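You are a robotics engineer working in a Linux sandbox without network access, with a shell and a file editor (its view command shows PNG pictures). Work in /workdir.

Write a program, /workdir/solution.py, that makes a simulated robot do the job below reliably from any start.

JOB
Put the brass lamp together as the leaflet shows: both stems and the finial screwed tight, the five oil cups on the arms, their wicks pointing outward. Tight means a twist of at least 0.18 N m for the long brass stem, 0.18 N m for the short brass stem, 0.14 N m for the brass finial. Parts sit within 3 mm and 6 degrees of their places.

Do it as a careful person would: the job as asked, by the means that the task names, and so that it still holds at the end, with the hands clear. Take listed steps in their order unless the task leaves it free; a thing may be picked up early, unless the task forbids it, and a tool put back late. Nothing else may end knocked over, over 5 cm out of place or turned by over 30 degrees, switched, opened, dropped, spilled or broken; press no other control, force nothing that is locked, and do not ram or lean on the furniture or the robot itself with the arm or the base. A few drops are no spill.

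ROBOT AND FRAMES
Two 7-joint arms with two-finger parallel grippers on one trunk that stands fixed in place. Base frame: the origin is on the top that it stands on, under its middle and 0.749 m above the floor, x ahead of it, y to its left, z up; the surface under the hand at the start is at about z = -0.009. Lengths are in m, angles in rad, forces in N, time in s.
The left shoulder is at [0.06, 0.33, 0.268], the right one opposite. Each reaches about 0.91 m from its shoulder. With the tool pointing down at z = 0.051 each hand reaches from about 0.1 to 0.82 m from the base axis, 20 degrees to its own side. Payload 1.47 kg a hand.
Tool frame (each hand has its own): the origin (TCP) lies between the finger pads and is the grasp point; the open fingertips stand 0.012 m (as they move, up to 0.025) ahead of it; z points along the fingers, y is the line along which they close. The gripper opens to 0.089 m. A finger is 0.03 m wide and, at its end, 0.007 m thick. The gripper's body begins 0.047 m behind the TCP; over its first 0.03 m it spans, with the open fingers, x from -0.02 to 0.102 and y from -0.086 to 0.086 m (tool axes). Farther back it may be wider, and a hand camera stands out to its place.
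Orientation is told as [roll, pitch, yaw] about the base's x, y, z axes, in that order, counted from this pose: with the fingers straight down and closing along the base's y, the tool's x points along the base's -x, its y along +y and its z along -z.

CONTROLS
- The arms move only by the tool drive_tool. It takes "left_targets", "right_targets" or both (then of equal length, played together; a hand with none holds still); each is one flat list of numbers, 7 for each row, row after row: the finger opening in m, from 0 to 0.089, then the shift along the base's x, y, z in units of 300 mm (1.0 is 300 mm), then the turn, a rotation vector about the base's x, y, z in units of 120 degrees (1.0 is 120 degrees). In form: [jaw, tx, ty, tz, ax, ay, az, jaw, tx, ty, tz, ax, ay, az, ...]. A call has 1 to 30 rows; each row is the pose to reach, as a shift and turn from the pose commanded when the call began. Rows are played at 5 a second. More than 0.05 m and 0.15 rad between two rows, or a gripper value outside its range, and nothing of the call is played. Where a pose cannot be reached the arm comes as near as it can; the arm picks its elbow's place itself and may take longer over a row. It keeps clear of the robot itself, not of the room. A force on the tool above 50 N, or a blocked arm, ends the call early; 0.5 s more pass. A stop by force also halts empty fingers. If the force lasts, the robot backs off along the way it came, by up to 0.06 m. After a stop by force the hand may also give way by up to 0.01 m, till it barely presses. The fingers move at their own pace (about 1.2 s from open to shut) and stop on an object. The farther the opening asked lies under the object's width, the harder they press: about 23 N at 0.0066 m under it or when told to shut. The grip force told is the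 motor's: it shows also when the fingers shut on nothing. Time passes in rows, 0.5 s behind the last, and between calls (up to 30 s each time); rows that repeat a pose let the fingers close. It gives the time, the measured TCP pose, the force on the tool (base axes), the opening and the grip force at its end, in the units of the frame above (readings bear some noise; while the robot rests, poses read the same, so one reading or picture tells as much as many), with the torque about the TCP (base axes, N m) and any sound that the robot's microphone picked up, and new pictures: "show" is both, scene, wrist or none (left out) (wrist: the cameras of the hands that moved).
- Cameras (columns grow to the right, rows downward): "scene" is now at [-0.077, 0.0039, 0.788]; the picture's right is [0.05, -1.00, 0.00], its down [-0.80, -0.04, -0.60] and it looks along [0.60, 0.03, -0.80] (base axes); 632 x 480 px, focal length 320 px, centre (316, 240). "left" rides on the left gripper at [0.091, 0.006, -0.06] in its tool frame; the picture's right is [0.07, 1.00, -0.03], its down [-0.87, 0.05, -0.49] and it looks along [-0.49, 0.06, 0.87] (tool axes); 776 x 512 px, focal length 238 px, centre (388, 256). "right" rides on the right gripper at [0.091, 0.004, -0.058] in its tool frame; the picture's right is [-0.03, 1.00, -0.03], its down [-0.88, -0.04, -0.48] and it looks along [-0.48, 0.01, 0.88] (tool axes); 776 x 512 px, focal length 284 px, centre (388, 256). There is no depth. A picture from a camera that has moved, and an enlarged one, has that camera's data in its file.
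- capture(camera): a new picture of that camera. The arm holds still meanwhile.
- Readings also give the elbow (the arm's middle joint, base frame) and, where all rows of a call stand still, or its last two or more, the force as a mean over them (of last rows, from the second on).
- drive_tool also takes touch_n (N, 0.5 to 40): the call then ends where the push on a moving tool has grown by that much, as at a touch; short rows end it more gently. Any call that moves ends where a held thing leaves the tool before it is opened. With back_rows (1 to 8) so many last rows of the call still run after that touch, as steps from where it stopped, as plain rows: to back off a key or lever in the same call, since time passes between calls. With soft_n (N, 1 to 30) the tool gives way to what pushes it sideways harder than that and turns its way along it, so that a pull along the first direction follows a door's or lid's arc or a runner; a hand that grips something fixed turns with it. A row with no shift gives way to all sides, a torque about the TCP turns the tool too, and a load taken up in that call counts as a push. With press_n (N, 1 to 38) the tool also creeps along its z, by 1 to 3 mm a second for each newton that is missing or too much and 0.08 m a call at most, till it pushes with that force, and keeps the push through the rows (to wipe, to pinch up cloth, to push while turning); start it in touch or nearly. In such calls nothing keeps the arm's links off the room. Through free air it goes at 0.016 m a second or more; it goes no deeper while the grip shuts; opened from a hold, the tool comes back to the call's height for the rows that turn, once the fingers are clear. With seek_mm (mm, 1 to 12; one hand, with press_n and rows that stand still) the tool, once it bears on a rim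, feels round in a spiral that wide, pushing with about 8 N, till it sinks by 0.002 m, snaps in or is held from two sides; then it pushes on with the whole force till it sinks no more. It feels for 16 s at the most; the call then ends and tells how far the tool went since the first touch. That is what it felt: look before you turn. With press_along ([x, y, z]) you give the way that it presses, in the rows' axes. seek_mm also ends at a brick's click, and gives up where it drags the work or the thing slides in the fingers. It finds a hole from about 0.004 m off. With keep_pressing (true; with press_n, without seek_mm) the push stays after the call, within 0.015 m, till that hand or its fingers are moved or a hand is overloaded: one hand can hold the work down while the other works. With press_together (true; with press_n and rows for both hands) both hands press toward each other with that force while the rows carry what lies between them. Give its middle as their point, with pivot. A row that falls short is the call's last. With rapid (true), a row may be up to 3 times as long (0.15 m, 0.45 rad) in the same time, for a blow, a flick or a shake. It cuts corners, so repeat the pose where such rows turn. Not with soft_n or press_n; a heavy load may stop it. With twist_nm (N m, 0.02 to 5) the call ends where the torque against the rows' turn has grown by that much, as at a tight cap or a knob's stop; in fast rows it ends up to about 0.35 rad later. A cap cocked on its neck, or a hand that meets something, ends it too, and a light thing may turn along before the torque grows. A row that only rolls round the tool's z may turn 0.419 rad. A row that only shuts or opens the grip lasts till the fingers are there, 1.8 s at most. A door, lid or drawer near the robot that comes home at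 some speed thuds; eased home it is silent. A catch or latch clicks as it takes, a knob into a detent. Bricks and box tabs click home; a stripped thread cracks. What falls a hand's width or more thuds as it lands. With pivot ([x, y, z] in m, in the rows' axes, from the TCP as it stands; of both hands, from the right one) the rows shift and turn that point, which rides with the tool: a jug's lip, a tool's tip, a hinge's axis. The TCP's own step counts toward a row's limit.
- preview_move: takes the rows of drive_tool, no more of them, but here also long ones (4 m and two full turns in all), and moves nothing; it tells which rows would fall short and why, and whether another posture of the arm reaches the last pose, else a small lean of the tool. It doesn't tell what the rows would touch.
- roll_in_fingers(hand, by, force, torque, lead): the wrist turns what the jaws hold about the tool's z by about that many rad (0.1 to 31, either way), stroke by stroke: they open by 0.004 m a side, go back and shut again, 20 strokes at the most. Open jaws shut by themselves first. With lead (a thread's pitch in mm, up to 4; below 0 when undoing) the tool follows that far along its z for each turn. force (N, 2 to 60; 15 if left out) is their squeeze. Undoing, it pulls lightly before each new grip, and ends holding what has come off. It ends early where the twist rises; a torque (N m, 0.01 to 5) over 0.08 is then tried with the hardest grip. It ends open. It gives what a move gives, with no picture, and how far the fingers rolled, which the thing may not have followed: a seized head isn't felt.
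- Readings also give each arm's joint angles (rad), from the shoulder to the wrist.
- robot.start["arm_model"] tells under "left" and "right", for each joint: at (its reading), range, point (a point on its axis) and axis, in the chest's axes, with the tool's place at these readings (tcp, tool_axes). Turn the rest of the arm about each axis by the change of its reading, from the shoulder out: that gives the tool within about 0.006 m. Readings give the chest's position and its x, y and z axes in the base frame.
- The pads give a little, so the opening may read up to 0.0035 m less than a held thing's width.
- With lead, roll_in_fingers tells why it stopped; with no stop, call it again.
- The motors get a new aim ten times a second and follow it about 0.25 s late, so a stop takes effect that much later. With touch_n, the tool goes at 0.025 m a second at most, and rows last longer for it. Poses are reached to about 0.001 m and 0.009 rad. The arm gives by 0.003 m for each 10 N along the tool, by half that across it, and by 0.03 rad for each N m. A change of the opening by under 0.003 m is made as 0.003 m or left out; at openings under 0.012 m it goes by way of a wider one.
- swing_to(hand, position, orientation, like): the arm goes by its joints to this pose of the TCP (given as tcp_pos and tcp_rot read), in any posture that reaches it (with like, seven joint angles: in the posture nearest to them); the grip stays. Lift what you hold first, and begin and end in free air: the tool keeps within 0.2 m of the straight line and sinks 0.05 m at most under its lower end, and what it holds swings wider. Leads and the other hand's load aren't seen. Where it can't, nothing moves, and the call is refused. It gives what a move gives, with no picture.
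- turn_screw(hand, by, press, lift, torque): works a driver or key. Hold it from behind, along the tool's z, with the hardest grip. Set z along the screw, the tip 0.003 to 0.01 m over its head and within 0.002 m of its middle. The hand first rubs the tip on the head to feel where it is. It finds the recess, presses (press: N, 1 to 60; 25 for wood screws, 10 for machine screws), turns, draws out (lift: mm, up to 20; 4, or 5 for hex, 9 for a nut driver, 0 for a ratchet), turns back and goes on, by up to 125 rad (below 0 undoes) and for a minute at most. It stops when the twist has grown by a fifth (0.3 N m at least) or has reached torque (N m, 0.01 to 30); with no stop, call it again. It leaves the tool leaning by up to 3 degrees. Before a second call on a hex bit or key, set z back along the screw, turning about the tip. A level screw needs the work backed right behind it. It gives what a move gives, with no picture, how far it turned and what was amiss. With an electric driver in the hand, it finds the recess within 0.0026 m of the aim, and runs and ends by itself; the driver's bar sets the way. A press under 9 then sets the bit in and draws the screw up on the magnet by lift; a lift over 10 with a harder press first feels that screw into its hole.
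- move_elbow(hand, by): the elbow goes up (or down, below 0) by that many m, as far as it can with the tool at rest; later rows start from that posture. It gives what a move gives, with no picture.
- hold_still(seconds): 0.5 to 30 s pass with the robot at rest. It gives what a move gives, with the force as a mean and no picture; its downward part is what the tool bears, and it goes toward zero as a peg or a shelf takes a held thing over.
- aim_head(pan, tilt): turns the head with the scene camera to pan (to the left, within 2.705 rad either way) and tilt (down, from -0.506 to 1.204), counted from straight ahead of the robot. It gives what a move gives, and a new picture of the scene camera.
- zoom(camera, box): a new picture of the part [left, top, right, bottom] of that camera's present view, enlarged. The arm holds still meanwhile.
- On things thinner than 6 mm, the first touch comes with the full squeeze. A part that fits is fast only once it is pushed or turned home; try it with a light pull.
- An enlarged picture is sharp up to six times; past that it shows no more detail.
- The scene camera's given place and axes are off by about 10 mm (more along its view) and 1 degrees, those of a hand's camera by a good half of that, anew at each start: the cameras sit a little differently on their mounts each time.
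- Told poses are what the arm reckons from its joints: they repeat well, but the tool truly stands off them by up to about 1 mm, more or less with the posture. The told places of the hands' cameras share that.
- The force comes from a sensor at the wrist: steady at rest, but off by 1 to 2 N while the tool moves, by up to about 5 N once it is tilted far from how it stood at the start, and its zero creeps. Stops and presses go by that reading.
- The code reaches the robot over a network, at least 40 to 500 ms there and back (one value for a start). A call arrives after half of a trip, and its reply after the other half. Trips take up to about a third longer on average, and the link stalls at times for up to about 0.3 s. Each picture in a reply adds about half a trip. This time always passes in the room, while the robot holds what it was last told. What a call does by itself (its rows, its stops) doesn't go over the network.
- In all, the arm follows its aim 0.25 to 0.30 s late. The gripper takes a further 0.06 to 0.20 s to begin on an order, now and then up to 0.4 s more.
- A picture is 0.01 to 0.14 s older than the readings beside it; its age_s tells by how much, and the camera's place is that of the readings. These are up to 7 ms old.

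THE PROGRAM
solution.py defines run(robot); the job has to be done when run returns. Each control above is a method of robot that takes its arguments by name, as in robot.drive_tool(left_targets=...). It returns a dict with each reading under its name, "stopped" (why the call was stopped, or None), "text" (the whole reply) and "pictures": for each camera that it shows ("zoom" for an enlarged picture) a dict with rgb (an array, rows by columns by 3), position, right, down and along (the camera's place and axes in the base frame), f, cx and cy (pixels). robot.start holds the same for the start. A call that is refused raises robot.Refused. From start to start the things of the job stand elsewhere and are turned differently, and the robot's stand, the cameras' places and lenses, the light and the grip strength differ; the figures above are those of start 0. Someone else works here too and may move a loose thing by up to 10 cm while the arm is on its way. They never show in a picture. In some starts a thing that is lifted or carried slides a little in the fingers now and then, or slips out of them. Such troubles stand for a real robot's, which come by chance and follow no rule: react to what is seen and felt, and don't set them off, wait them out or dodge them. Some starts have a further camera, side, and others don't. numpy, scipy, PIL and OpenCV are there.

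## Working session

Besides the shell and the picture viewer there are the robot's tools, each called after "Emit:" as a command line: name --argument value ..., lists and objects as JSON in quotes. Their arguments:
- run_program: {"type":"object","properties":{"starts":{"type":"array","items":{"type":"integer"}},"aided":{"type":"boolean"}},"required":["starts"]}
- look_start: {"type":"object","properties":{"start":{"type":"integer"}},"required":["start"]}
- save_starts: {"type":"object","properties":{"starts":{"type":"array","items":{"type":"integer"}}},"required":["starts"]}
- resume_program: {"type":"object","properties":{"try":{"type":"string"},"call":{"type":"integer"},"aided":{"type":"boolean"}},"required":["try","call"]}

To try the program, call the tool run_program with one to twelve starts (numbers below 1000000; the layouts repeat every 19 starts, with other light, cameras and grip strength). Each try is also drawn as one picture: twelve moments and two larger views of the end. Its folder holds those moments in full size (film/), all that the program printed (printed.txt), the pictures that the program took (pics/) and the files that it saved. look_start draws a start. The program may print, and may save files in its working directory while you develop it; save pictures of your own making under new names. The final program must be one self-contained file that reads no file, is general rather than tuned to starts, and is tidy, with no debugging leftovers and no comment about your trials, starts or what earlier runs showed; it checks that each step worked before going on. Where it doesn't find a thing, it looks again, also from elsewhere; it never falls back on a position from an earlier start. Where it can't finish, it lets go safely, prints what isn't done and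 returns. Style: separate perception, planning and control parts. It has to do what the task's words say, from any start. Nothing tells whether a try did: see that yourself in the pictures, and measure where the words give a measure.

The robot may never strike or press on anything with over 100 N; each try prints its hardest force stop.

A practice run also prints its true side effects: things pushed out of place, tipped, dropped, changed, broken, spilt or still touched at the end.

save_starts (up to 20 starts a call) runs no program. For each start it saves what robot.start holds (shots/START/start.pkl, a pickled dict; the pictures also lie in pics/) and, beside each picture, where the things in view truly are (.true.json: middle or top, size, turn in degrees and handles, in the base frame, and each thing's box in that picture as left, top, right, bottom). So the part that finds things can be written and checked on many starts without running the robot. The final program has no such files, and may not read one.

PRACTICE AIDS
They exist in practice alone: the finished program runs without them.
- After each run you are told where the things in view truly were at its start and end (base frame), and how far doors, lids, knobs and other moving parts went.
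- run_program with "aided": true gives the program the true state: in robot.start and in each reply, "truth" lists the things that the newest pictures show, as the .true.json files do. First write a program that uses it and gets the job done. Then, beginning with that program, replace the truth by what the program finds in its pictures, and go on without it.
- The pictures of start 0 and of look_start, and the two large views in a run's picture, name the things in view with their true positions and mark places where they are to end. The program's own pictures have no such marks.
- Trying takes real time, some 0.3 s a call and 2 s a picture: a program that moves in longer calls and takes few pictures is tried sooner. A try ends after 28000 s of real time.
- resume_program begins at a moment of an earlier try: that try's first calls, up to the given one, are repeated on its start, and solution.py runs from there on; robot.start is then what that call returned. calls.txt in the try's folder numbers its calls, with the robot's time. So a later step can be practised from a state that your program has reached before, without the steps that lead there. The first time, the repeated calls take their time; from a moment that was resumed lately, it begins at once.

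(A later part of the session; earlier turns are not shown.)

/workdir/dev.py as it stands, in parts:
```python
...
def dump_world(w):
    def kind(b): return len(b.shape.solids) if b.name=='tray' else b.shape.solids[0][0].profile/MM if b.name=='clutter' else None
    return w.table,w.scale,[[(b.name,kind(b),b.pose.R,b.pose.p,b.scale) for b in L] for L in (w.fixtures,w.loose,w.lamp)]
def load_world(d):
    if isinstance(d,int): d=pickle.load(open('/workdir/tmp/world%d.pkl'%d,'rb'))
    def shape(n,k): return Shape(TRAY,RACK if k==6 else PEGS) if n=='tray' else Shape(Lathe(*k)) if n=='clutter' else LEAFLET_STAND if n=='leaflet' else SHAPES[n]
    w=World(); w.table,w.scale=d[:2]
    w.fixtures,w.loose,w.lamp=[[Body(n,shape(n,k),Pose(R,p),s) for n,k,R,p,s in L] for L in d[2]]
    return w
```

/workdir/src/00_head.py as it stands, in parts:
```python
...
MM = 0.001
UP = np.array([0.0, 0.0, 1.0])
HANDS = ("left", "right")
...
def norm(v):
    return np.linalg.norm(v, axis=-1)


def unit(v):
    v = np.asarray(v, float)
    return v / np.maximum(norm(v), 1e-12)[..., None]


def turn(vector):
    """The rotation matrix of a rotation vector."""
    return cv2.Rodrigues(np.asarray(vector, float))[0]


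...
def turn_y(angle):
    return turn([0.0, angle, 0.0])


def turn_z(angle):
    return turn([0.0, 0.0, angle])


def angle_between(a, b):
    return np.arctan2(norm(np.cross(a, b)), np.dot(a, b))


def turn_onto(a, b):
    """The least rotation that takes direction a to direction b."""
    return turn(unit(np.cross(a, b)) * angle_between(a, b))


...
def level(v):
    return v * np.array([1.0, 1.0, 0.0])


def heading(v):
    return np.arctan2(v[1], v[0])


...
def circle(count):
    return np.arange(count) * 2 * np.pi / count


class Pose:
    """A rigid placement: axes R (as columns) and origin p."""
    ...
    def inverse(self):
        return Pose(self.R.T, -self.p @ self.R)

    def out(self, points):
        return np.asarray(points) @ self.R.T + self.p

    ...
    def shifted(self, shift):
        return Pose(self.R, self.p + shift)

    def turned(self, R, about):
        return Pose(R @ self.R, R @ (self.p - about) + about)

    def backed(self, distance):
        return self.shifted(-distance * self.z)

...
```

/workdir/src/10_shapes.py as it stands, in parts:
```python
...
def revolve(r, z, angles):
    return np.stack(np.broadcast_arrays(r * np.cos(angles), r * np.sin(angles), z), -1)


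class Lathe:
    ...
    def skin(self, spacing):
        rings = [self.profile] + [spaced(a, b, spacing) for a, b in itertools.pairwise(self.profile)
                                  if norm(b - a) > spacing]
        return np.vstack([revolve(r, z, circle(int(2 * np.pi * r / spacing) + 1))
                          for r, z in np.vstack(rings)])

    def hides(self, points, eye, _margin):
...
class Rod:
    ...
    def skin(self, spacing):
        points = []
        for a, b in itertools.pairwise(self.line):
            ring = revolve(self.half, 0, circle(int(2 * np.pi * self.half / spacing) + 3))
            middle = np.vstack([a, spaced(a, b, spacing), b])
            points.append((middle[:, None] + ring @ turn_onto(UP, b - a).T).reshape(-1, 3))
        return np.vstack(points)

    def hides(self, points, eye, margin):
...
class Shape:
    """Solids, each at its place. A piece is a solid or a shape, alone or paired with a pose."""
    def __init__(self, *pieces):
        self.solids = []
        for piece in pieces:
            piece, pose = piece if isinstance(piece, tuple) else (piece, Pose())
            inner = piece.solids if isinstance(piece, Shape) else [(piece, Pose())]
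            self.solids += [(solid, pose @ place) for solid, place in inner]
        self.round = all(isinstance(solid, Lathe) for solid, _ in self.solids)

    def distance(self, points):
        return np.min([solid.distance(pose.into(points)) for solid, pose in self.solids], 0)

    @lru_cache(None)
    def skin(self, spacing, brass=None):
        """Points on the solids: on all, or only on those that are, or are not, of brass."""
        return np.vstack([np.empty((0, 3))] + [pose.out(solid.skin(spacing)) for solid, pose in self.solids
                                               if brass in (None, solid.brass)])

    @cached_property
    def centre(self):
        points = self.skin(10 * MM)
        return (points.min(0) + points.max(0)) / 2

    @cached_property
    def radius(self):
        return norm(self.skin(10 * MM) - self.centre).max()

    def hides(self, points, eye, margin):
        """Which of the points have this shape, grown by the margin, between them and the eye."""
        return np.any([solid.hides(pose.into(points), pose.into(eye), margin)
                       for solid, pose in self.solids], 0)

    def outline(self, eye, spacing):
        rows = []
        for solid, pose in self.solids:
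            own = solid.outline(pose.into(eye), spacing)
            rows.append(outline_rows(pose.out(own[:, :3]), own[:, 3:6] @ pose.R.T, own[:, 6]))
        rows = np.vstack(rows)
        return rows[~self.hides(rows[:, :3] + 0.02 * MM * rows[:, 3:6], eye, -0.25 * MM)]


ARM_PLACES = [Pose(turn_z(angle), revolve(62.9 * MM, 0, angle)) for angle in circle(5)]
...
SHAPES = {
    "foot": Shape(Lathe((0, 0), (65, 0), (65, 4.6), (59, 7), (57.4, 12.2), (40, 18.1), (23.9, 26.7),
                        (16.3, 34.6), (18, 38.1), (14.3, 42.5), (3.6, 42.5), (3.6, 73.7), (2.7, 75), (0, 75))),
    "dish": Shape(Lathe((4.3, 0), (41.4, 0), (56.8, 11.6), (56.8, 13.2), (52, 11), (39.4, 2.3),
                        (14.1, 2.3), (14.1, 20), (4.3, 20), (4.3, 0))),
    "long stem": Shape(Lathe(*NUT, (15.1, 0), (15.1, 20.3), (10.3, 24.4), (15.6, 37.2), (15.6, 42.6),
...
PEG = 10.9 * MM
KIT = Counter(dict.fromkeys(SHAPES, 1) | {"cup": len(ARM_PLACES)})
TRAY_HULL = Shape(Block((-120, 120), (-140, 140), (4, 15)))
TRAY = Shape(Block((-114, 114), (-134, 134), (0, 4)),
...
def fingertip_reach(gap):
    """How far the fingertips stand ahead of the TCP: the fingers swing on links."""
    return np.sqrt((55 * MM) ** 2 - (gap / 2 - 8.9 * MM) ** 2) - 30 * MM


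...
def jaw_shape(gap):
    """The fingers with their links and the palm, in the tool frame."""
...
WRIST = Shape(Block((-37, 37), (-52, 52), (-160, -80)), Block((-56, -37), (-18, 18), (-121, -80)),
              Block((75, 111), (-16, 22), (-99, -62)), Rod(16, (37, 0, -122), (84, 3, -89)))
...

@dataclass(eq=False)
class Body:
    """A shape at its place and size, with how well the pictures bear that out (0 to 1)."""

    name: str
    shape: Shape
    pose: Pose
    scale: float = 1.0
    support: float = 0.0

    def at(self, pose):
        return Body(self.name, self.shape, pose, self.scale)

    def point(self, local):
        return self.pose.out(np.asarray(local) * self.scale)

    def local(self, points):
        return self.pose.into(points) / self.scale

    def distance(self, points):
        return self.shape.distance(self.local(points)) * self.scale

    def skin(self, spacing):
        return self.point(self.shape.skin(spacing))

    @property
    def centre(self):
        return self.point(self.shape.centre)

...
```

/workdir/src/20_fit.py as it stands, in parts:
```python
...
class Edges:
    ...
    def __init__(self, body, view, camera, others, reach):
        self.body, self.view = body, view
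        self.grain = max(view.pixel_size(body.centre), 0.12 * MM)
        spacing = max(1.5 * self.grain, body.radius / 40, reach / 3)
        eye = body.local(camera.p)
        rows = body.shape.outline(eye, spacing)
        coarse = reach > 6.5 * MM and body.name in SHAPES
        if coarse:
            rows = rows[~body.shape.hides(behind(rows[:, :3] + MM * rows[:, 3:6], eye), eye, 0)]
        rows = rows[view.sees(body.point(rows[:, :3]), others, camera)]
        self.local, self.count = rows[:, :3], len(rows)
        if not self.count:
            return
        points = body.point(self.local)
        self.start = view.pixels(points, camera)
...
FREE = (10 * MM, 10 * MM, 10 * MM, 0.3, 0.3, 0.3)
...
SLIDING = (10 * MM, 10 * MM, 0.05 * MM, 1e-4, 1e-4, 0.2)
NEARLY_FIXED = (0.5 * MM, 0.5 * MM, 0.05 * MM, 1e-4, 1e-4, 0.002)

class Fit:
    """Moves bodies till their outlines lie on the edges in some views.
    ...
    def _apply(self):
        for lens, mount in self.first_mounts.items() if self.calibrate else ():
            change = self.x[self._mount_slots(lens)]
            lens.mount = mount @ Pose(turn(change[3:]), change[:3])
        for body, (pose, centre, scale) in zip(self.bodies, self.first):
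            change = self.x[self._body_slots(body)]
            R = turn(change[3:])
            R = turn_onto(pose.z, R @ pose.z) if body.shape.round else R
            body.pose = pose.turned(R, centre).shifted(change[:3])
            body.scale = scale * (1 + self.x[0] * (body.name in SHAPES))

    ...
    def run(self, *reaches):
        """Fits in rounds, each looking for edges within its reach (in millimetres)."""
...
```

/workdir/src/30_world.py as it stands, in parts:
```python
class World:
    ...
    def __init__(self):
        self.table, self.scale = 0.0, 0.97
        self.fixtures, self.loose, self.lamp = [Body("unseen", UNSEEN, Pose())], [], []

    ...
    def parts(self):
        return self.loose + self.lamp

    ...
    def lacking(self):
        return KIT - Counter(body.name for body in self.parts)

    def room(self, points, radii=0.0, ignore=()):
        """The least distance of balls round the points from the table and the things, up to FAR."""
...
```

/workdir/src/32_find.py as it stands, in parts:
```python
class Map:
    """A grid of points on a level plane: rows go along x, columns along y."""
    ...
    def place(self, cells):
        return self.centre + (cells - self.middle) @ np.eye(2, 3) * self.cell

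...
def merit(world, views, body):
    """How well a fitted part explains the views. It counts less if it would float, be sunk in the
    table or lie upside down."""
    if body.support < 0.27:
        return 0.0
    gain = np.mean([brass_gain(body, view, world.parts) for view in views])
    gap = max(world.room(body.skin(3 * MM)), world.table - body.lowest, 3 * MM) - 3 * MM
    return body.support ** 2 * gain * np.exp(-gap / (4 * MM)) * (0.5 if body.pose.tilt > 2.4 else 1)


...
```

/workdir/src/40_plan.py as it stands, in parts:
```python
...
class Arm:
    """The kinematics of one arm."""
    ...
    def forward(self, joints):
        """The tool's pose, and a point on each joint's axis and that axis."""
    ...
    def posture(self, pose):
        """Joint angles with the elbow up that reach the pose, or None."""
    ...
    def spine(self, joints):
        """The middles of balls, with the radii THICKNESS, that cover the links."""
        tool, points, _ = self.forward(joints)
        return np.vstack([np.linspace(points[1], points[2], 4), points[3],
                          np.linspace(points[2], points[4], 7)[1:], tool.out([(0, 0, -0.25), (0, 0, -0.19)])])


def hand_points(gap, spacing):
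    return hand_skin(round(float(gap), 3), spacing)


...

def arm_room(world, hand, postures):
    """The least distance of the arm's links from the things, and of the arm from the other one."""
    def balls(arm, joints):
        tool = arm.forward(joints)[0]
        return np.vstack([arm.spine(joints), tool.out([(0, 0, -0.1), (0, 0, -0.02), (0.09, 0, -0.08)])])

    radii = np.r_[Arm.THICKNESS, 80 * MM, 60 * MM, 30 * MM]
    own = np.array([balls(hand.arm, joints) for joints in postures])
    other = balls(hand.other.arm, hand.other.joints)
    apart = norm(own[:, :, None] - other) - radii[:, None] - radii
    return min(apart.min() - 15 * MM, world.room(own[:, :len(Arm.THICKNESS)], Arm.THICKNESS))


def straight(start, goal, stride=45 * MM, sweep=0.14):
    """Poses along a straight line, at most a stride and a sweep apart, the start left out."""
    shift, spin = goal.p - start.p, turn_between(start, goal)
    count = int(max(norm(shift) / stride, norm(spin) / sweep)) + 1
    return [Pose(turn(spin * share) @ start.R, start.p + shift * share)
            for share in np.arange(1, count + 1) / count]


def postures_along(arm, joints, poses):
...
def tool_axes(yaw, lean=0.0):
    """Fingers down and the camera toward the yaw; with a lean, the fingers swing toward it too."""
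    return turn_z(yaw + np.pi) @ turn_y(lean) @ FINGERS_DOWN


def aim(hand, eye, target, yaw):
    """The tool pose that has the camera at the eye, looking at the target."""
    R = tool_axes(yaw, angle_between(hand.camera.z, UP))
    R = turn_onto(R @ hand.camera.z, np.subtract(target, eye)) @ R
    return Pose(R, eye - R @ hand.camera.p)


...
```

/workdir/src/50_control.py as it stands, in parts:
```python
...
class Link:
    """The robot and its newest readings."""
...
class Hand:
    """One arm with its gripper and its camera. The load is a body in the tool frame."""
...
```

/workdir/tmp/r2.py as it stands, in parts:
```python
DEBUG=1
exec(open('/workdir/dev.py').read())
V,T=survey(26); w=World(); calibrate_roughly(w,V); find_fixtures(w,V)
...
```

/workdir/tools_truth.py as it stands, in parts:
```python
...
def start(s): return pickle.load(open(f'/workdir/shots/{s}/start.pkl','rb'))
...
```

```bash
cd /workdir && python - <<'E'
import re
p='src/32_find.py'; s=open(p).read()
s=re.sub(r'\n *if DEBUG: .*','',s)
s=s.replace('''    """How well a fitted part explains the views. It counts less if it would float, be sunk in the
    table or lie upside down."""''','''    """How well a fitted part explains the views. It counts less if it would float, be sunk in the
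    table or in another part, or lie upside down."""''')
s=s.replace('''    gap = max(world.room(body.skin(3 * MM)), world.table - body.lowest, 3 * MM) - 3 * MM
''','''    skin = body.skin(3 * MM)
    sunk = [world.table - body.lowest] + [-other.distance(skin).min() for other in world.parts]
    gap = max(world.room(skin), *sunk, 3 * MM) - 3 * MM
''')
open(p,'w').write(s)

p='src/10_shapes.py'; s=open(p).read()
s=s.replace('''        self.round = all(isinstance(solid, Lathe) for solid, _ in self.solids)
''','''        self.round = all(isinstance(solid, Lathe) for solid, _ in self.solids)
        self.brass = self.solids[0][0].brass
''')
s=s.replace('''KIT = Counter(dict.fromkeys(SHAPES, 1) | {"cup": len(ARM_PLACES)})
''','')
s+='''

@dataclass(eq=False)
class Seat:
    """A part's place in the lamp. The part meets the stud or socket of its host at the height entry
    above that place. One that is screwed on has the twist that makes it tight."""

    name: str
    pose: Pose
    host: str = ""
    entry: float = 0.0
    twist: float = 0.0


SEATS = [Seat("foot", Pose()),
         Seat("dish", Pose(p=42.5 * MM * UP), "foot", 32.5 * MM),
         Seat("long stem", Pose(p=62.5 * MM * UP), "foot", 12.5 * MM, twist=0.18),
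         Seat("collar", Pose(p=125.8 * MM * UP), "long stem", 26.2 * MM),
         Seat("short stem", Pose(p=139.8 * MM * UP), "long stem", 12.2 * MM, twist=0.18),
         Seat("wheel", Pose(p=186.7 * MM * UP), "short stem", 30.3 * MM),
         Seat("finial", Pose(p=204.6 * MM * UP), "short stem", 12.4 * MM, twist=0.14),
         *[Seat("cup", place.shifted(193.6 * MM * UP), "wheel", PEG) for place in ARM_PLACES]]
SEAT_OF = {seat.name: seat for seat in SEATS}
PITCH, THREAD = 1.25 * MM, 5 * MM
'''
open(p,'w').write(s)
p='src/20_fit.py'; s=open(p).read()
s=s.replace("and body.name in SHAPES","and body.shape.brass").replace("(body.name in SHAPES)","body.shape.brass")
s=s.replace('''NEARLY_FIXED = ''','''KNOWN = (3 * MM, 3 * MM, 0.3 * MM, 0.02, 0.02, 0.2)
HELD = (1.5 * MM, 1.5 * MM, 1.5 * MM, 0.1, 0.1, 0.1)
NEARLY_FIXED = ''')
open(p,'w').write(s)

p='src/30_world.py'; s=open(p).read()
s='''@lru_cache(None)
def lamp_shape(seats):
    return Shape(*[(SHAPES[seat.name], seat.pose) for seat in seats])


class Lamp:
    """The lamp as far as it is built: the seats that are filled, and where it stands."""

    def __init__(self, foot):
        self.pose, self.scale, self.seats = Pose(p=foot.pose.p), foot.scale, SEATS[:1]

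    def part(self, seat):
        """The part of a seat, in its place."""
        pose = self.pose @ Pose(seat.pose.R, seat.pose.p * self.scale)
        return Body(seat.name, SHAPES[seat.name], pose, self.scale)

    def parts(self, but=()):
        return [self.part(seat) for seat in self.seats if seat not in but]

    @property
    def whole(self):
        return Body("lamp", lamp_shape(tuple(self.seats)), self.pose, self.scale)

    def follow(self, part):
        """Puts the lamp where one of its parts has been seen."""
        self.pose = part.pose @ self.part(SEAT_OF[part.name]).pose.inverse() @ self.pose


'''+s
s=s.replace('''Pose())], [], []''','''Pose())], [], None''')
s=s.replace("return self.loose + self.lamp","return self.loose + (self.lamp.parts() if self.lamp else [])")
s=s.replace("return KIT - Counter(","return Counter(seat.name for seat in SEATS) - Counter(")
open(p,'w').write(s)

open('src/34_track.py','w').write('''SURE, DOUBTFUL = 0.45, 0.27


def best_fit(body, poses, doubt, views, others, reaches, enough=SURE):
    """The body fitted from one of several poses: the first that is sure enough, or else the best."""
    trials = []
    for pose in poses:
        trials.append(body.at(pose))
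        Fit({trials[-1]: doubt}, views, others).run(*reaches)
        if trials[-1].support > enough:
            break
    return max(trials, key=lambda trial: trial.support)


def locate_lamp(world, views):
    """Finds the lamp anew, which may have been pushed or turned. Tells whether it was seen."""
    lamp = world.lamp
    shifts = sorted(Map((0, 0, 0), (0.1, 0.1), 25 * MM).points.reshape(-1, 3), key=norm)
    whole = best_fit(lamp.whole, map(lamp.pose.shifted, shifts), SLIDING, views, world.loose, (18, 10, 5, 2))
    if whole.support < DOUBTFUL:
        return False
    lamp.pose = Pose(lamp.pose.R, level(whole.pose.p) + lamp.pose.p * UP)
    if SEAT_OF["wheel"] in lamp.seats:
        wheel = lamp.part(SEAT_OF["wheel"])
        poses = [wheel.pose @ Pose(turn_z(yaw)) for yaw in np.radians((0, -12, 12, -24, 24, -36))]
        wheel = best_fit(wheel, poses, SLIDING, views, lamp.parts([SEAT_OF["wheel"]]), (6, 4, 2), enough=1)
        lamp.pose = Pose(turn_z(heading(wheel.pose.R[:, 0])), lamp.pose.p)
    return True


def locate_load(tool, load, views, others):
    """The part that a hand holds, which may have slid or swung between the pads."""
    pose, pads = tool @ load.pose, tool.out((0, 0, 16 * MM))
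    poses = [pose.turned(turn(swing * tool.R[:, 1]), pads).shifted(-sag * UP)
             for swing in (0, 0.3, -0.3, 0.6, -0.6) for sag in (0, 7 * MM)]
    return best_fit(load, poses, HELD, views, others, (6, 4, 2, 1.2))


def measure_joint(world, views, seat, part):
    """Fits a part and its host in the same views, so that the cameras' errors drop out of the
    step between them. Tells whether both were seen."""
    lamp, whole = world.lamp, world.lamp.whole
    Fit({whole: SLIDING}, views, [part]).run(6, 3)
    host = lamp.part(SEAT_OF[seat.host])
    host.pose = whole.pose @ lamp.pose.inverse() @ host.pose
    Fit({host: SLIDING, part: FREE}, views, lamp.parts([SEAT_OF[seat.host]])).run(2, 1.2, 1.2)
    if max(whole.support, host.support) < DOUBTFUL:
        return False
    lamp.follow(host)
    return part.support > DOUBTFUL
''')

p='src/40_plan.py'; s=open(p).read()
a=s.index('def arm_room('); b=s.index('def straight(')
s=s[:a]+'''def link_room(world, arm, postures):
    """The least distance of the arm's links from the things."""
    return world.room(np.array([arm.spine(joints) for joints in postures]), Arm.THICKNESS)


def arms_apart(hand, postures, other_joints):
    """The least distance of the arm and its hand from the other ones, less a margin."""
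    def balls(arm, joints):
        tool = arm.forward(joints)[0]
        return np.vstack([arm.spine(joints), tool.out([(0, 0, -0.1), (0, 0, -0.02), (0.09, 0, -0.08)])])

    radii = np.r_[Arm.THICKNESS, 80 * MM, 60 * MM, 30 * MM]
    own = np.array([balls(hand.arm, joints) for joints in postures])
    apart = norm(own[:, :, None] - balls(hand.other.arm, other_joints)) - radii[:, None] - radii
    return apart.min() - 15 * MM


def arm_room(world, hand, postures):
    return min(arms_apart(hand, postures, hand.other.joints), link_room(world, hand.arm, postures))


'''+s[b:]
open(p,'w').write(s)

open('src/42_grasp.py','w').write('''def effort(world, arm, poses):
    """How awkward it is for an arm to go through the poses; infinite if it can't."""
    first = arm.posture(poses[0])
    postures = first is not None and postures_along(arm, first, poses)
    if not postures or (room := link_room(world, arm, postures)) < 12 * MM:
        return np.inf
    return max(map(arm.strain, postures)) + max(1 - room / (50 * MM), 0)


def tightness(world, points, poses, ignore=()):
    """0 if the points of a hand have room at all the poses, more if little, infinite if none."""
    placed = np.array([pose.out(points) for pose in poses])
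    if world.room(placed, ignore=ignore) < 1 * MM:
        return np.inf
    return max(2.4 - world.room(placed + 4 * MM * UP, ignore=ignore) / (2.5 * MM), 0) ** 2


@dataclass(eq=False)
class Hold:
    """A place where the pads can take a part, in millimetres and degrees. The tool has one of the
    yaws and leans against the part's axis, the fingertips pass the place by one of the depths, and
    they open wider than it by one of the spares. The first of each is the best."""

    place: tuple
    width: float
    leans: tuple
    depths: tuple = (9, 6, 3)
    yaws: tuple = tuple(range(0, 360, 10))
    spares: tuple = (14, 9, 5)
    cost: float = 0.0


def both_ways(most):
    return tuple(sorted(range(-most, most + 1, 10), key=abs))


SIDEWAYS = (-70, -60, -80, -50, -90, 70, 60, 80, 50, 90)
HOLDS = {
    "dish": [Hold((0, 0, 11), 28.2, both_ways(30), (5, 2))],
    "long stem": [Hold((0, 0, 27), 31, SIDEWAYS), Hold((0, 0, 44), 31.2, SIDEWAYS, cost=1.5),
                  Hold((0, 0, 40), 31.2, both_ways(40), (14, 8))],
    "collar": [Hold((0, 0, 7), 41.4, both_ways(20), (5.3, 3.5, 1.5)), Hold((0, 0, 7), 41.4, SIDEWAYS, cost=2)],
    "short stem": [Hold((0, 0, 18), 28.2, SIDEWAYS), Hold((0, 0, 42), 26, SIDEWAYS, cost=2),
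                   Hold((0, 0, 44), 26, both_ways(40), (14, 8))],
    "wheel": [Hold(revolve(-11, 12, np.radians(yaw)), 46.5, both_ways(20), (9, 6), (yaw, yaw + 180), (28, 18))
              for yaw in range(0, 360, 72)],
    "finial": [Hold((0, 0, 18), 26.8, SIDEWAYS), Hold((0, 0, 40), 23.2, SIDEWAYS, cost=3),
               Hold((0, 0, 12), 26.8, both_ways(30), (8, 4))],
    "cup": [Hold((0, 0, 25.4), 31.8, both_ways(90), yaws=(0, 180)),
            Hold((0, 0, 25.4), 31.8, both_ways(90), yaws=(36, 144, 216, 324), cost=0.6),
            Hold((5.3, 0, 26.5), 44, both_ways(90), yaws=(90, 270), cost=3)],
}
APPROACH, LIFT, HOVER = 45 * MM, 30 * MM, 22 * MM


@dataclass(eq=False)
class Grasp:
    """A way to take a part: the tool's pose in the part's frame, and the gaps shut and open.
    Grasps of one kind differ only by a turn about the part's axis."""

    part: Body
    pose: Pose
    width: float
    opening: float
    cost: float
    kind: tuple

    @property
    def tool(self):
        return self.part.pose @ self.pose


def grasps(part, holds):
    """All the ways to take a part by these holds from more or less above."""
    for hold in holds:
        width = hold.width * MM * part.scale
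        for yaw, (rank, lean) in itertools.product(hold.yaws, enumerate(hold.leans)):
            R = tool_axes(np.radians(yaw), np.radians(lean))
            slant = angle_between(part.pose.R @ R[:, 2], -UP)
            cost = hold.cost + 0.2 * rank + (slant / 0.7) ** 2 + 3 * abs(part.pose.R[2] @ R[:, 1])
            for depth, spare in itertools.product(hold.depths, hold.spares) if slant < 1.35 else ():
                pose = Pose(R, np.multiply(hold.place, MM * part.scale))
                yield Grasp(part, pose.backed(fingertip_reach(width) - depth * MM), width, width + spare * MM,
                            cost + 0.6 * hold.depths.index(depth) ** 2 + 0.6 * hold.spares.index(spare) ** 2,
                            (hold, lean, depth))


def pick_cost(world, hand, grasp):
    tool, part = grasp.tool, grasp.part
    wide, shut = hand_points(grasp.opening, 3 * MM), hand_points(grasp.width, 3 * MM)
    way_in = [tool.backed(share * APPROACH) for share in (1, 0.6, 0.3, 0.15, 0)]
    cost = tightness(world, shut, [tool, tool.shifted(LIFT * UP)], [part])
    if cost < np.inf and min(part.distance(pose.out(wide)).min() for pose in way_in) > 1.2 * MM:
        cost = max(cost, tightness(world, wide, way_in, [part]))
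        if cost < np.inf:
            return cost + effort(world, hand.arm, [way_in[0], tool, tool.shifted(LIFT * UP)])
    return np.inf


def resting_pose(world, seat, R):
    """Where a part with these axes comes to rest in a seat. Only a cup has to point one way."""
    pose = world.lamp.part(seat).pose.shifted(THREAD * bool(seat.twist) * UP)
    return pose if seat.name == "cup" else Pose(turn_onto(R[:, 2], UP) @ R, pose.p)


def entry_height(world, seat):
    """How far above its resting pose a part meets the stud or the socket."""
    return seat.entry * world.scale - THREAD * bool(seat.twist)


def plan_placing(world, hand, load, opening, seats, ignore=()):
    """The best seat for a load: the cost, the seat and the tool's pose there."""
    best, points = (np.inf, None, None), hand_points(opening, 3 * MM)
    for seat in seats:
        for yaw in circle(1 if seat.name == "cup" else 24):
            tool = resting_pose(world, seat, turn_z(yaw)) @ load.pose.inverse()
            poses = [tool.shifted((entry_height(world, seat) + HOVER) * UP), tool, tool.backed(APPROACH)]
            cost = effort(world, hand.arm, poses)
            if cost < best[0]:
                wrist_room = world.room(tool.out(WRIST.skin(9 * MM)), ignore=ignore)
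                cost += tightness(world, points, poses, ignore) + max(2 - wrist_room / (10 * MM), 0) ** 2
            if cost < best[0]:
                best = cost, seat, tool
    return best


def plan_transfer(world, hands, parts, seats):
    """The best way to bring one of the parts to one of the seats: the hand, the grasp, the seat and
    the tool's pose there. None if there is no way."""
    options = [(grasp.cost + 4 * norm(part.centre - hand.home.p), hand, grasp)
               for part in parts for grasp in grasps(part, HOLDS[part.name]) for hand in hands]
    least, best, placings = np.inf, None, {}
    for cost, hand, grasp in sorted(options, key=lambda option: option[0]):
        if cost > least - 0.1:
            break
        key = hand, grasp if grasp.part.name == "cup" else grasp.kind
        if cost + placings.get(key, (0,))[0] < least and (cost := cost + pick_cost(world, hand, grasp)) < least:
            if key not in placings:
                load = grasp.part.at(grasp.pose.inverse())
                placings[key] = plan_placing(world, hand, load, grasp.width + 10 * MM, seats, [grasp.part])
            if cost + placings[key][0] < least:
                least, best = cost + placings[key][0], (hand, grasp, *placings[key][1:])
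    return best


def watch_poses(world, hand, other_tool, target):
    """Poses, best first, in which a hand shows the target from the side while the other hand works
    on it: at best at right angles to that hand's own view."""
    other_joints = hand.other.arm.posture(other_tool)
    other_view = unit(level((other_tool @ hand.other.camera).p - target))
    blockers = [Body("hand", shape, other_tool) for shape in (jaw_shape(0.032), WRIST)] + world.bodies
    options = []
    for bearing, rise, distance in itertools.product(circle(24), (0.26, 0.5), (0.3, 0.36)):
        way = revolve(np.cos(rise), np.sin(rise), bearing)
        eye = target + distance * way
        pose = aim(hand, eye, target, bearing)
        if norm(pose.backed(0.2).p - hand.arm.shoulder) > 0.75 or (cost := effort(world, hand.arm, [pose])) == np.inf:
            continue
        marks = target + 8 * MM * way + np.outer((-8 * MM, -4 * MM, 0, 4 * MM), UP)
        hidden = np.any([body.shape.hides(body.local(marks), body.local(eye), 2 * MM) for body in blockers], 0)
        if (world.room(pose.out(hand_points(hand.WIDEST, 6 * MM))) > 30 * MM
                and arms_apart(hand, [hand.arm.posture(pose)], other_joints) > 20 * MM):
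            cost += 4 * hidden.mean() + 3 * (way @ other_view) ** 2 + rise + 3 * norm(pose.p - hand.pose.p)
            options.append((cost, pose))
    return [pose for _, pose in sorted(options, key=lambda option: option[0])]
''')
E
cat > tmp/p1.py <<'E'
exec(open('/workdir/dev.py').read())
def settle(part):
    if part.shape.round:
        z=part.pose.z*(-1 if part.name=='collar' and part.pose.z[2]<0 else 1); c=part.centre
        R=turn_z(heading(z))@turn_y(angle_between(z,UP)); part.pose=Pose(R,c-R@part.shape.centre*part.scale)
for n in map(int,sys.argv[1:]):
    w=load_world(n); foot=[b for b in w.loose if b.name=='foot'][0]; w.loose.remove(foot); w.lamp=Lamp(foot)
    hands=fake_hands(n); print(n,foot.pose.p,[round(norm(level(foot.pose.p-h.arm.shoulder)),2) for h in hands])
    for b in w.loose: settle(b)
    for i in range(11):
        name=SEATS[i+1].name; seats=[s for s in SEATS if s.name==name and s not in w.lamp.seats]; t=time.time()
        parts=sorted([b for b in w.loose if b.name==name],key=lambda b:b.centre[2]-.01*b.pose.tilt)[:1]
        r=plan_transfer(w,hands,parts,seats)
        if r is None: print('  ',name,'NO PLAN',round(time.time()-t,1)); w.loose.remove(parts[0]); w.lamp.seats=w.lamp.seats+seats[:1]; continue
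        h,g,seat,tool=r; t1=time.time()-t
        W=watch_poses(w,h.other,tool.shifted(entry_height(w,seat)*UP),w.lamp.part(seat).pose.p+seat.entry*w.scale*UP)
        print('   %-10s %s h%.0f lean %d depth %.0f spare %.0f slant %.0f cost %.1f pick %.1f place %.1f camaz %.0f | watch %d az %s  %.1fs %.1fs'%(name,h.name,g.kind[0].place[2],g.kind[1],g.kind[2],(g.opening-g.width)*1e3,np.degrees(angle_between(g.tool.z,-UP)),g.cost,pick_cost(w,h,g),plan_placing(w,h,g.part.at(g.pose.inverse()),g.width+.01,[seat],[g.part])[0],np.degrees(heading((tool@h.camera).p-tool.p)),len(W),W and round(np.degrees(heading(W[0].p-tool.p))),t1,time.time()-t-t1),flush=True)
        w.loose.remove(g.part); w.lamp.seats=w.lamp.seats+[seat]
E
python - <<'E'
p='/workdir/dev.py'; s=open(p).read()
s=s.replace("(w.fixtures,w.loose,w.lamp)]","(w.fixtures,w.loose)]").replace("w.fixtures,w.loose,w.lamp=[[","w.fixtures,w.loose=[[").replace("for L in d[2]]","for L in d[2][:2]]")
s+='''def fake_hands(n):
    import types
    link=Link(types.SimpleNamespace(start=start(n%57))); L,R=hands=[Hand(link,h) for h in HANDS]; L.other,R.other=R,L
    return hands
'''
open(p,'w').write(s)
E
export OMP_NUM_THREADS=1 OPENBLAS_NUM_THREADS=1; (python tmp/p1.py 0 13 21 22 26 > tmp/o1 2>&1 &  python tmp/p1.py 27 29 30 31 35 > tmp/o2 2>&1; wait); cat tmp/o1 tmp/o2
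```

```text
0 [ 0.5457  0.0814 -0.0088] [np.float64(0.55), np.float64(0.64)]
   dish       right h11 lean 0 depth 5 spare 14 slant 1 cost 0.0 pick 0.0 place 0.0 camaz -2 | watch 18 az 93  0.2s 0.4s
   long stem  right h27 lean -70 depth 9 spare 14 slant 18 cost 0.2 pick 0.1 place 1.0 camaz -107 | watch 27 az 135  1.2s 0.5s
   collar     right h7 lean 0 depth 4 spare 14 slant 0 cost 0.6 pick 0.0 place 0.0 camaz -2 | watch 19 az 93  0.6s 0.5s
   short stem NO PLAN 27.3
   wheel      left h12 lean 0 depth 9 spare 28 slant 0 cost 0.0 pick 0.0 place 0.0 camaz -76 | watch 20 az -130  0.1s 0.4s
   finial NO PLAN 19.2
   cup        left h25 lean 30 depth 9 spare 9 slant 24 cost 2.8 pick 0.2 place 0.0 camaz -43 | watch 23 az -117  0.6s 0.4s
   cup        left h25 lean 0 depth 9 spare 14 slant 0 cost 0.0 pick 0.0 place 0.0 camaz 68 | watch 18 az -163  0.1s 0.4s
   cup        left h25 lean 0 depth 9 spare 14 slant 2 cost 0.0 pick 0.0 place 0.0 camaz -148 | watch 20 az -58  0.1s 0.4s
   cup        left h25 lean 0 depth 9 spare 14 slant 1 cost 0.0 pick 0.0 place 0.0 camaz -76 | watch 19 az -163  0.1s 0.4s
   cup        left h25 lean 0 depth 9 spare 14 slant 1 cost 0.0 pick 0.0 place 0.0 camaz -40 | watch 18 az -118  0.2s 0.4s
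13 [ 0.5957  0.0918 -0.0047] [np.float64(0.59), np.float64(0.68)]
   dish       right h11 lean 0 depth 5 spare 14 slant 0 cost 0.0 pick 0.0 place 0.0 camaz -1 | watch 20 az 88  0.1s 0.5s
   long stem  left h27 lean -70 depth 9 spare 14 slant 19 cost 0.2 pick 0.0 place 0.0 camaz -134 | watch 7 az -68  0.6s 0.5s
   collar     right h7 lean 0 depth 5 spare 14 slant 0 cost 0.0 pick 0.0 place 0.0 camaz 149 | watch 18 az 117  0.3s 0.5s
   short stem right h18 lean -80 depth 9 spare 14 slant 12 cost 0.5 pick 0.0 place 0.0 camaz -121 | watch 31 az 100  0.2s 0.5s
   wheel      left h12 lean 0 depth 9 spare 28 slant 0 cost 0.0 pick 0.0 place 0.0 camaz -71 | watch 23 az -130  0.1s 0.5s
   finial     left h18 lean -90 depth 6 spare 14 slant 12 cost 2.0 pick 0.4 place 0.8 camaz -108 | watch 3 az -70  1.6s 0.5s
   cup        left h25 lean -30 depth 9 spare 14 slant 15 cost 1.2 pick 0.1 place 0.0 camaz -107 | watch 6 az -149  0.3s 0.3s
   cup        left h25 lean 0 depth 9 spare 14 slant 0 cost 0.0 pick 0.1 place 0.0 camaz 1 | watch 17 az -87  0.1s 0.3s
   cup        left h25 lean 0 depth 9 spare 14 slant 0 cost 0.0 pick 0.0 place 0.0 camaz -143 | watch 18 az -57  0.1s 0.4s
   cup        left h25 lean -10 depth 9 spare 14 slant 10 cost 0.3 pick 0.0 place 0.0 camaz -35 | watch 17 az -118  0.2s 0.3s
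   cup        left h25 lean 0 depth 9 spare 14 slant 0 cost 0.0 pick 0.0 place 0.0 camaz -71 | watch 20 az -163  0.1s 0.4s
21 [ 0.681   0.0168 -0.0091] [np.float64(0.7), np.float64(0.71)]
   dish       right h11 lean -10 depth 5 spare 14 slant 9 cost 0.3 pick 0.0 place 0.2 camaz -103 | watch 24 az 103  0.3s 0.4s
   long stem  right h27 lean -70 depth 9 spare 14 slant 19 cost 0.2 pick 0.3 place 0.4 camaz -178 | watch 15 az 116  0.5s 0.5s
   collar     right h7 lean -10 depth 5 spare 14 slant 7 cost 0.2 pick 0.0 place 0.1 camaz -103 | watch 23 az 103  0.4s 0.4s
   short stem right h18 lean -80 depth 6 spare 14 slant 16 cost 1.7 pick 0.3 place 0.0 camaz -122 | watch 26 az 115  0.5s 0.5s
   wheel      left h12 lean -10 depth 9 spare 28 slant 10 cost 0.3 pick 0.0 place 0.0 camaz -153 | watch 11 az -134  0.8s 0.4s
   finial     right h18 lean -80 depth 9 spare 14 slant 16 cost 0.6 pick 0.0 place 0.0 camaz -177 | watch 14 az 100  0.2s 0.4s
   cup        left h25 lean 0 depth 9 spare 14 slant 1 cost 0.0 pick 0.1 place 0.0 camaz -36 | watch 21 az -120  0.2s 0.4s
   cup        left h25 lean 0 depth 9 spare 14 slant 1 cost 0.0 pick 0.0 place 0.4 camaz 36 | watch 18 az -75  0.3s 0.4s
   cup        left h25 lean -10 depth 9 spare 14 slant 9 cost 0.8 pick 0.0 place 0.0 camaz 108 | watch 22 az -134  0.8s 0.3s
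   cup        left h25 lean -20 depth 6 spare 14 slant 22 cost 1.5 pick 0.0 place 0.1 camaz 108 | watch 26 az -163  2.6s 0.4s
   cup        left h25 lean 20 depth 6 spare 14 slant 22 cost 1.7 pick 0.0 place 0.0 camaz 1 | watch 12 az -88  3.5s 0.3s
22 [ 0.4898  0.0241 -0.0099] [np.float64(0.53), np.float64(0.56)]
   dish       right h11 lean 0 depth 5 spare 14 slant 1 cost 0.0 pick 0.0 place 0.0 camaz 0 | watch 16 az 90  0.1s 0.5s
   long stem  right h27 lean -60 depth 6 spare 14 slant 29 cost 1.3 pick 0.1 place 0.0 camaz -105 | watch 23 az 117  1.3s 0.5s
   collar     right h7 lean 0 depth 4 spare 14 slant 1 cost 0.6 pick 0.0 place 0.0 camaz 0 | watch 20 az 90  0.7s 0.5s
   short stem right h18 lean -80 depth 9 spare 14 slant 12 cost 0.5 pick 0.4 place 0.0 camaz -105 | watch 32 az 118  0.3s 0.5s
   wheel      left h12 lean 0 depth 9 spare 28 slant 0 cost 0.0 pick 0.0 place 0.0 camaz -144 | watch 21 az -95  0.1s 0.5s
   finial     right h18 lean -90 depth 6 spare 14 slant 12 cost 2.0 pick 0.7 place 0.0 camaz -110 | watch 33 az 117  0.7s 0.5s
   cup        left h25 lean -30 depth 9 spare 14 slant 1 cost 1.0 pick 0.1 place 0.0 camaz -108 | watch 8 az -60  0.2s 0.4s
   cup        left h25 lean 0 depth 9 spare 14 slant 1 cost 0.0 pick 0.1 place 0.0 camaz -0 | watch 23 az -92  0.1s 0.4s
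   cup        left h25 lean 0 depth 9 spare 14 slant 2 cost 0.0 pick 0.0 place 0.0 camaz -144 | watch 24 az -62  0.1s 0.5s
   cup        left h25 lean 0 depth 9 spare 14 slant 1 cost 0.0 pick 0.0 place 0.0 camaz -36 | watch 20 az -122  0.2s 0.4s
   cup        left h25 lean 0 depth 9 spare 14 slant 0 cost 0.0 pick 0.0 place 0.0 camaz -72 | watch 23 az -167  0.1s 0.5s
26 [ 0.5839  0.0391 -0.008 ] [np.float64(0.6), np.float64(0.64)]
   dish       right h11 lean 0 depth 5 spare 14 slant 0 cost 0.0 pick 0.5 place 0.7 camaz -11 | watch 21 az 136  6.8s 0.5s
   long stem  left h27 lean -60 depth 6 spare 14 slant 29 cost 1.3 pick 0.0 place 0.0 camaz 179 | watch 19 az -74  1.8s 0.5s
   collar     right h7 lean 0 depth 5 spare 14 slant 1 cost 0.0 pick 0.7 place 0.5 camaz 4 | watch 20 az 166  2.4s 0.4s
   short stem right h18 lean -90 depth 3 spare 14 slant 10 cost 3.8 pick 3.0 place 0.6 camaz -120 | watch 31 az 116  16.0s 0.5s
   wheel      left h12 lean 0 depth 9 spare 28 slant 1 cost 0.0 pick 0.0 place 0.0 camaz -1 | watch 22 az -168  0.1s 0.4s
   finial     right h18 lean -90 depth 6 spare 14 slant 12 cost 2.0 pick 5.0 place 0.5 camaz -165 | watch 20 az 101  7.8s 0.5s
   cup        left h25 lean -30 depth 6 spare 9 slant 38 cost 4.0 pick 0.7 place 0.0 camaz -109 | watch 6 az -155  0.6s 0.4s
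   cup        left h25 lean 0 depth 9 spare 14 slant 0 cost 0.0 pick 0.0 place 0.0 camaz -1 | watch 19 az -94  0.1s 0.4s
   cup        left h25 lean 0 depth 9 spare 14 slant 0 cost 0.0 pick 0.0 place 0.0 camaz -37 | watch 24 az -123  0.1s 0.4s
   cup        left h25 lean 0 depth 9 spare 14 slant 0 cost 0.0 pick 0.0 place 0.0 camaz -145 | watch 21 az -64  0.1s 0.4s
   cup        left h25 lean 0 depth 9 spare 14 slant 1 cost 0.0 pick 0.0 place 0.0 camaz -73 | watch 18 az -168  0.1s 0.4s
27 [ 0.528   0.1342 -0.007 ] [np.float64(0.51), np.float64(0.66)]
   dish       right h11 lean 0 depth 5 spare 14 slant 0 cost 0.0 pick 0.0 place 0.0 camaz -4 | watch 18 az 87  0.2s 0.5s
   long stem NO PLAN 18.1
   collar     right h7 lean 0 depth 5 spare 14 slant 1 cost 0.0 pick 0.0 place 0.0 camaz -4 | watch 20 az 147  0.2s 0.5s
   short stem right h18 lean -80 depth 9 spare 14 slant 11 cost 0.5 pick 0.0 place 0.0 camaz -110 | watch 32 az 115  0.2s 0.5s
   wheel      left h12 lean 0 depth 9 spare 28 slant 0 cost 0.0 pick 0.0 place 0.0 camaz -70 | watch 20 az -113  0.1s 0.4s
   finial     left h18 lean -80 depth 6 spare 14 slant 17 cost 1.2 pick 0.1 place 0.0 camaz -132 | watch 9 az -50  1.1s 0.5s
   cup        left h25 lean 0 depth 9 spare 14 slant 5 cost 0.2 pick 0.0 place 0.0 camaz -106 | watch 16 az -160  0.1s 0.3s
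   cup        left h25 lean 0 depth 9 spare 14 slant 1 cost 0.0 pick 0.0 place 0.0 camaz 2 | watch 19 az -85  0.1s 0.3s
   cup        left h25 lean 0 depth 9 spare 14 slant 1 cost 0.0 pick 0.0 place 0.0 camaz -142 | watch 19 az -55  0.1s 0.4s
   cup        left h25 lean 0 depth 9 spare 14 slant 1 cost 0.0 pick 0.0 place 0.0 camaz -70 | watch 20 az -160  0.1s 0.4s
   cup        left h25 lean 0 depth 9 spare 14 slant 2 cost 0.1 pick 0.0 place 0.0 camaz -34 | watch 21 az -115  0.1s 0.4s
29 [ 0.5724  0.0226 -0.0013] [np.float64(0.6), np.float64(0.62)]
   dish       right h11 lean 0 depth 5 spare 14 slant 1 cost 0.0 pick 0.0 place 0.0 camaz 4 | watch 20 az 105  0.1s 0.5s
   long stem  right h27 lean -70 depth 9 spare 14 slant 19 cost 0.2 pick 0.0 place 0.0 camaz -116 | watch 28 az 161  0.3s 0.5s
   collar     right h7 lean 0 depth 5 spare 14 slant 2 cost 0.0 pick 0.0 place 0.0 camaz 4 | watch 21 az 165  0.2s 0.4s
   short stem right h44 lean 0 depth 14 spare 14 slant 0 cost 0.0 pick 0.0 place 0.0 camaz 4 | watch 21 az 105  0.2s 0.4s
   wheel      left h12 lean 0 depth 9 spare 28 slant 0 cost 0.0 pick 0.3 place 0.3 camaz -1 | watch 22 az -167  2.2s 0.4s
   finial     right h18 lean -80 depth 9 spare 14 slant 16 cost 0.6 pick 0.0 place 0.0 camaz -176 | watch 18 az 102  0.2s 0.4s
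   cup        left h26 lean -60 depth 3 spare 14 slant 7 cost 7.7 pick 0.6 place 0.3 camaz 90 | watch 30 az -164  4.6s 0.4s
   cup        left h25 lean 0 depth 9 spare 14 slant 0 cost 0.0 pick 0.3 place 0.3 camaz 71 | watch 21 az 178  0.3s 0.4s
   cup        left h25 lean 0 depth 9 spare 14 slant 0 cost 0.0 pick 0.3 place 0.3 camaz -145 | watch 21 az -63  0.5s 0.4s
   cup        left h25 lean 0 depth 9 spare 14 slant 1 cost 0.0 pick 0.3 place 0.3 camaz -37 | watch 25 az -122  0.3s 0.5s
   cup        left h25 lean 0 depth 9 spare 14 slant 0 cost 0.0 pick 0.3 place 0.4 camaz -73 | watch 18 az -167  0.4s 0.4s
30 [ 0.5742  0.096  -0.0038] [np.float64(0.57), np.float64(0.67)]
   dish       right h11 lean 0 depth 5 spare 14 slant 0 cost 0.0 pick 0.0 place 0.1 camaz 146 | watch 19 az 117  0.2s 0.6s
   long stem  right h27 lean -70 depth 6 spare 14 slant 19 cost 0.8 pick 0.0 place 0.3 camaz 146 | watch 13 az 66  0.5s 0.6s
   collar     right h7 lean 0 depth 5 spare 14 slant 1 cost 0.0 pick 0.0 place 0.0 camaz -4 | watch 22 az 177  0.2s 0.5s
   short stem right h18 lean -80 depth 9 spare 14 slant 11 cost 0.5 pick 0.0 place 0.0 camaz -109 | watch 35 az 115  0.2s 0.5s
   wheel NO PLAN 1.3
   finial     right h18 lean -70 depth 6 spare 14 slant 27 cost 1.1 pick 0.3 place 0.0 camaz 176 | watch 18 az 66  0.8s 0.5s
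   cup NO PLAN 2.0
   cup        left h25 lean -10 depth 9 spare 14 slant 10 cost 0.3 pick 0.0 place 0.0 camaz -105 | watch 14 az -166  0.2s 0.3s
   cup        left h25 lean 0 depth 9 spare 14 slant 1 cost 0.1 pick 0.0 place 0.0 camaz -141 | watch 18 az -60  0.1s 0.4s
   cup        left h25 lean 0 depth 9 spare 14 slant 0 cost 0.0 pick 0.0 place 0.0 camaz -69 | watch 20 az -165  0.1s 0.4s
   cup        left h25 lean 0 depth 9 spare 14 slant 0 cost 0.0 pick 0.0 place 0.0 camaz -33 | watch 19 az -120  0.1s 0.4s
31 [ 0.4645 -0.039  -0.0057] [np.float64(0.55), np.float64(0.5)]
   dish       right h11 lean 0 depth 5 spare 14 slant 1 cost 0.0 pick 0.0 place 0.0 camaz -1 | watch 19 az 92  0.1s 0.5s
   long stem  right h40 lean 0 depth 14 spare 14 slant 0 cost 0.0 pick 0.0 place 0.0 camaz -1 | watch 19 az 92  0.2s 0.5s
   collar     right h7 lean 0 depth 5 spare 14 slant 1 cost 0.0 pick 0.1 place 0.0 camaz -1 | watch 23 az 152  0.6s 0.5s
   short stem right h18 lean -80 depth 9 spare 14 slant 12 cost 0.5 pick 0.0 place 0.0 camaz -121 | watch 34 az 104  0.2s 0.5s
   wheel      left h12 lean 0 depth 9 spare 28 slant 0 cost 0.0 pick 0.0 place 0.0 camaz -71 | watch 31 az -130  0.1s 0.5s
   finial     right h18 lean -80 depth 6 spare 14 slant 17 cost 1.2 pick 0.0 place 0.0 camaz -121 | watch 38 az 118  0.5s 0.5s
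   cup NO PLAN 9.2
   cup        left h25 lean 0 depth 9 spare 14 slant 1 cost 0.0 pick 0.0 place 0.0 camaz -107 | watch 21 az -178  0.2s 0.5s
   cup        left h25 lean 0 depth 9 spare 14 slant 0 cost 0.0 pick 0.1 place 0.0 camaz -143 | watch 27 az -58  0.1s 0.6s
   cup        left h25 lean 0 depth 9 spare 14 slant 1 cost 0.0 pick 0.0 place 0.0 camaz -71 | watch 20 az -163  0.1s 0.5s
   cup        left h25 lean 0 depth 9 spare 14 slant 0 cost 0.0 pick 0.0 place 0.0 camaz -35 | watch 23 az -118  0.1s 0.5s
35 [ 0.6031 -0.0061 -0.0012] [np.float64(0.64), np.float64(0.63)]
   dish       right h11 lean 0 depth 5 spare 14 slant 1 cost 0.0 pick 0.2 place 0.5 camaz 17 | watch 21 az 165  4.2s 0.5s
   long stem  right h27 lean -70 depth 9 spare 14 slant 20 cost 0.2 pick 0.2 place 0.3 camaz -178 | watch 18 az 102  0.4s 0.5s
   collar     right h7 lean 0 depth 5 spare 14 slant 1 cost 0.0 pick 0.2 place 0.3 camaz 2 | watch 23 az 165  1.6s 0.4s
   short stem right h18 lean -70 depth 9 spare 14 slant 22 cost 0.3 pick 0.3 place 0.2 camaz -178 | watch 18 az 117  0.3s 0.5s
   wheel      left h12 lean 0 depth 9 spare 28 slant 0 cost 0.0 pick 0.0 place 0.0 camaz -74 | watch 20 az -133  0.1s 0.4s
   finial     right h18 lean -70 depth 6 spare 14 slant 26 cost 1.0 pick 0.2 place 0.2 camaz -178 | watch 18 az 70  0.5s 0.4s
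   cup        left h25 lean -10 depth 9 spare 14 slant 14 cost 1.1 pick 0.2 place 0.1 camaz 34 | watch 29 az -77  0.2s 0.4s
   cup        left h25 lean 0 depth 9 spare 14 slant 0 cost 0.0 pick 0.0 place 0.0 camaz -146 | watch 18 az -76  0.1s 0.4s
   cup        left h25 lean 0 depth 9 spare 14 slant 0 cost 0.0 pick 0.0 place 0.0 camaz -38 | watch 23 az -121  0.1s 0.4s
   cup        left h25 lean -10 depth 9 spare 14 slant 11 cost 0.3 pick 0.0 place 0.2 camaz 106 | watch 26 az -165  0.2s 0.4s
   cup        left h25 lean 10 depth 9 spare 14 slant 11 cost 0.5 pick 0.0 place 0.0 camaz -2 | watch 16 az -105  0.3s 0.4s
```

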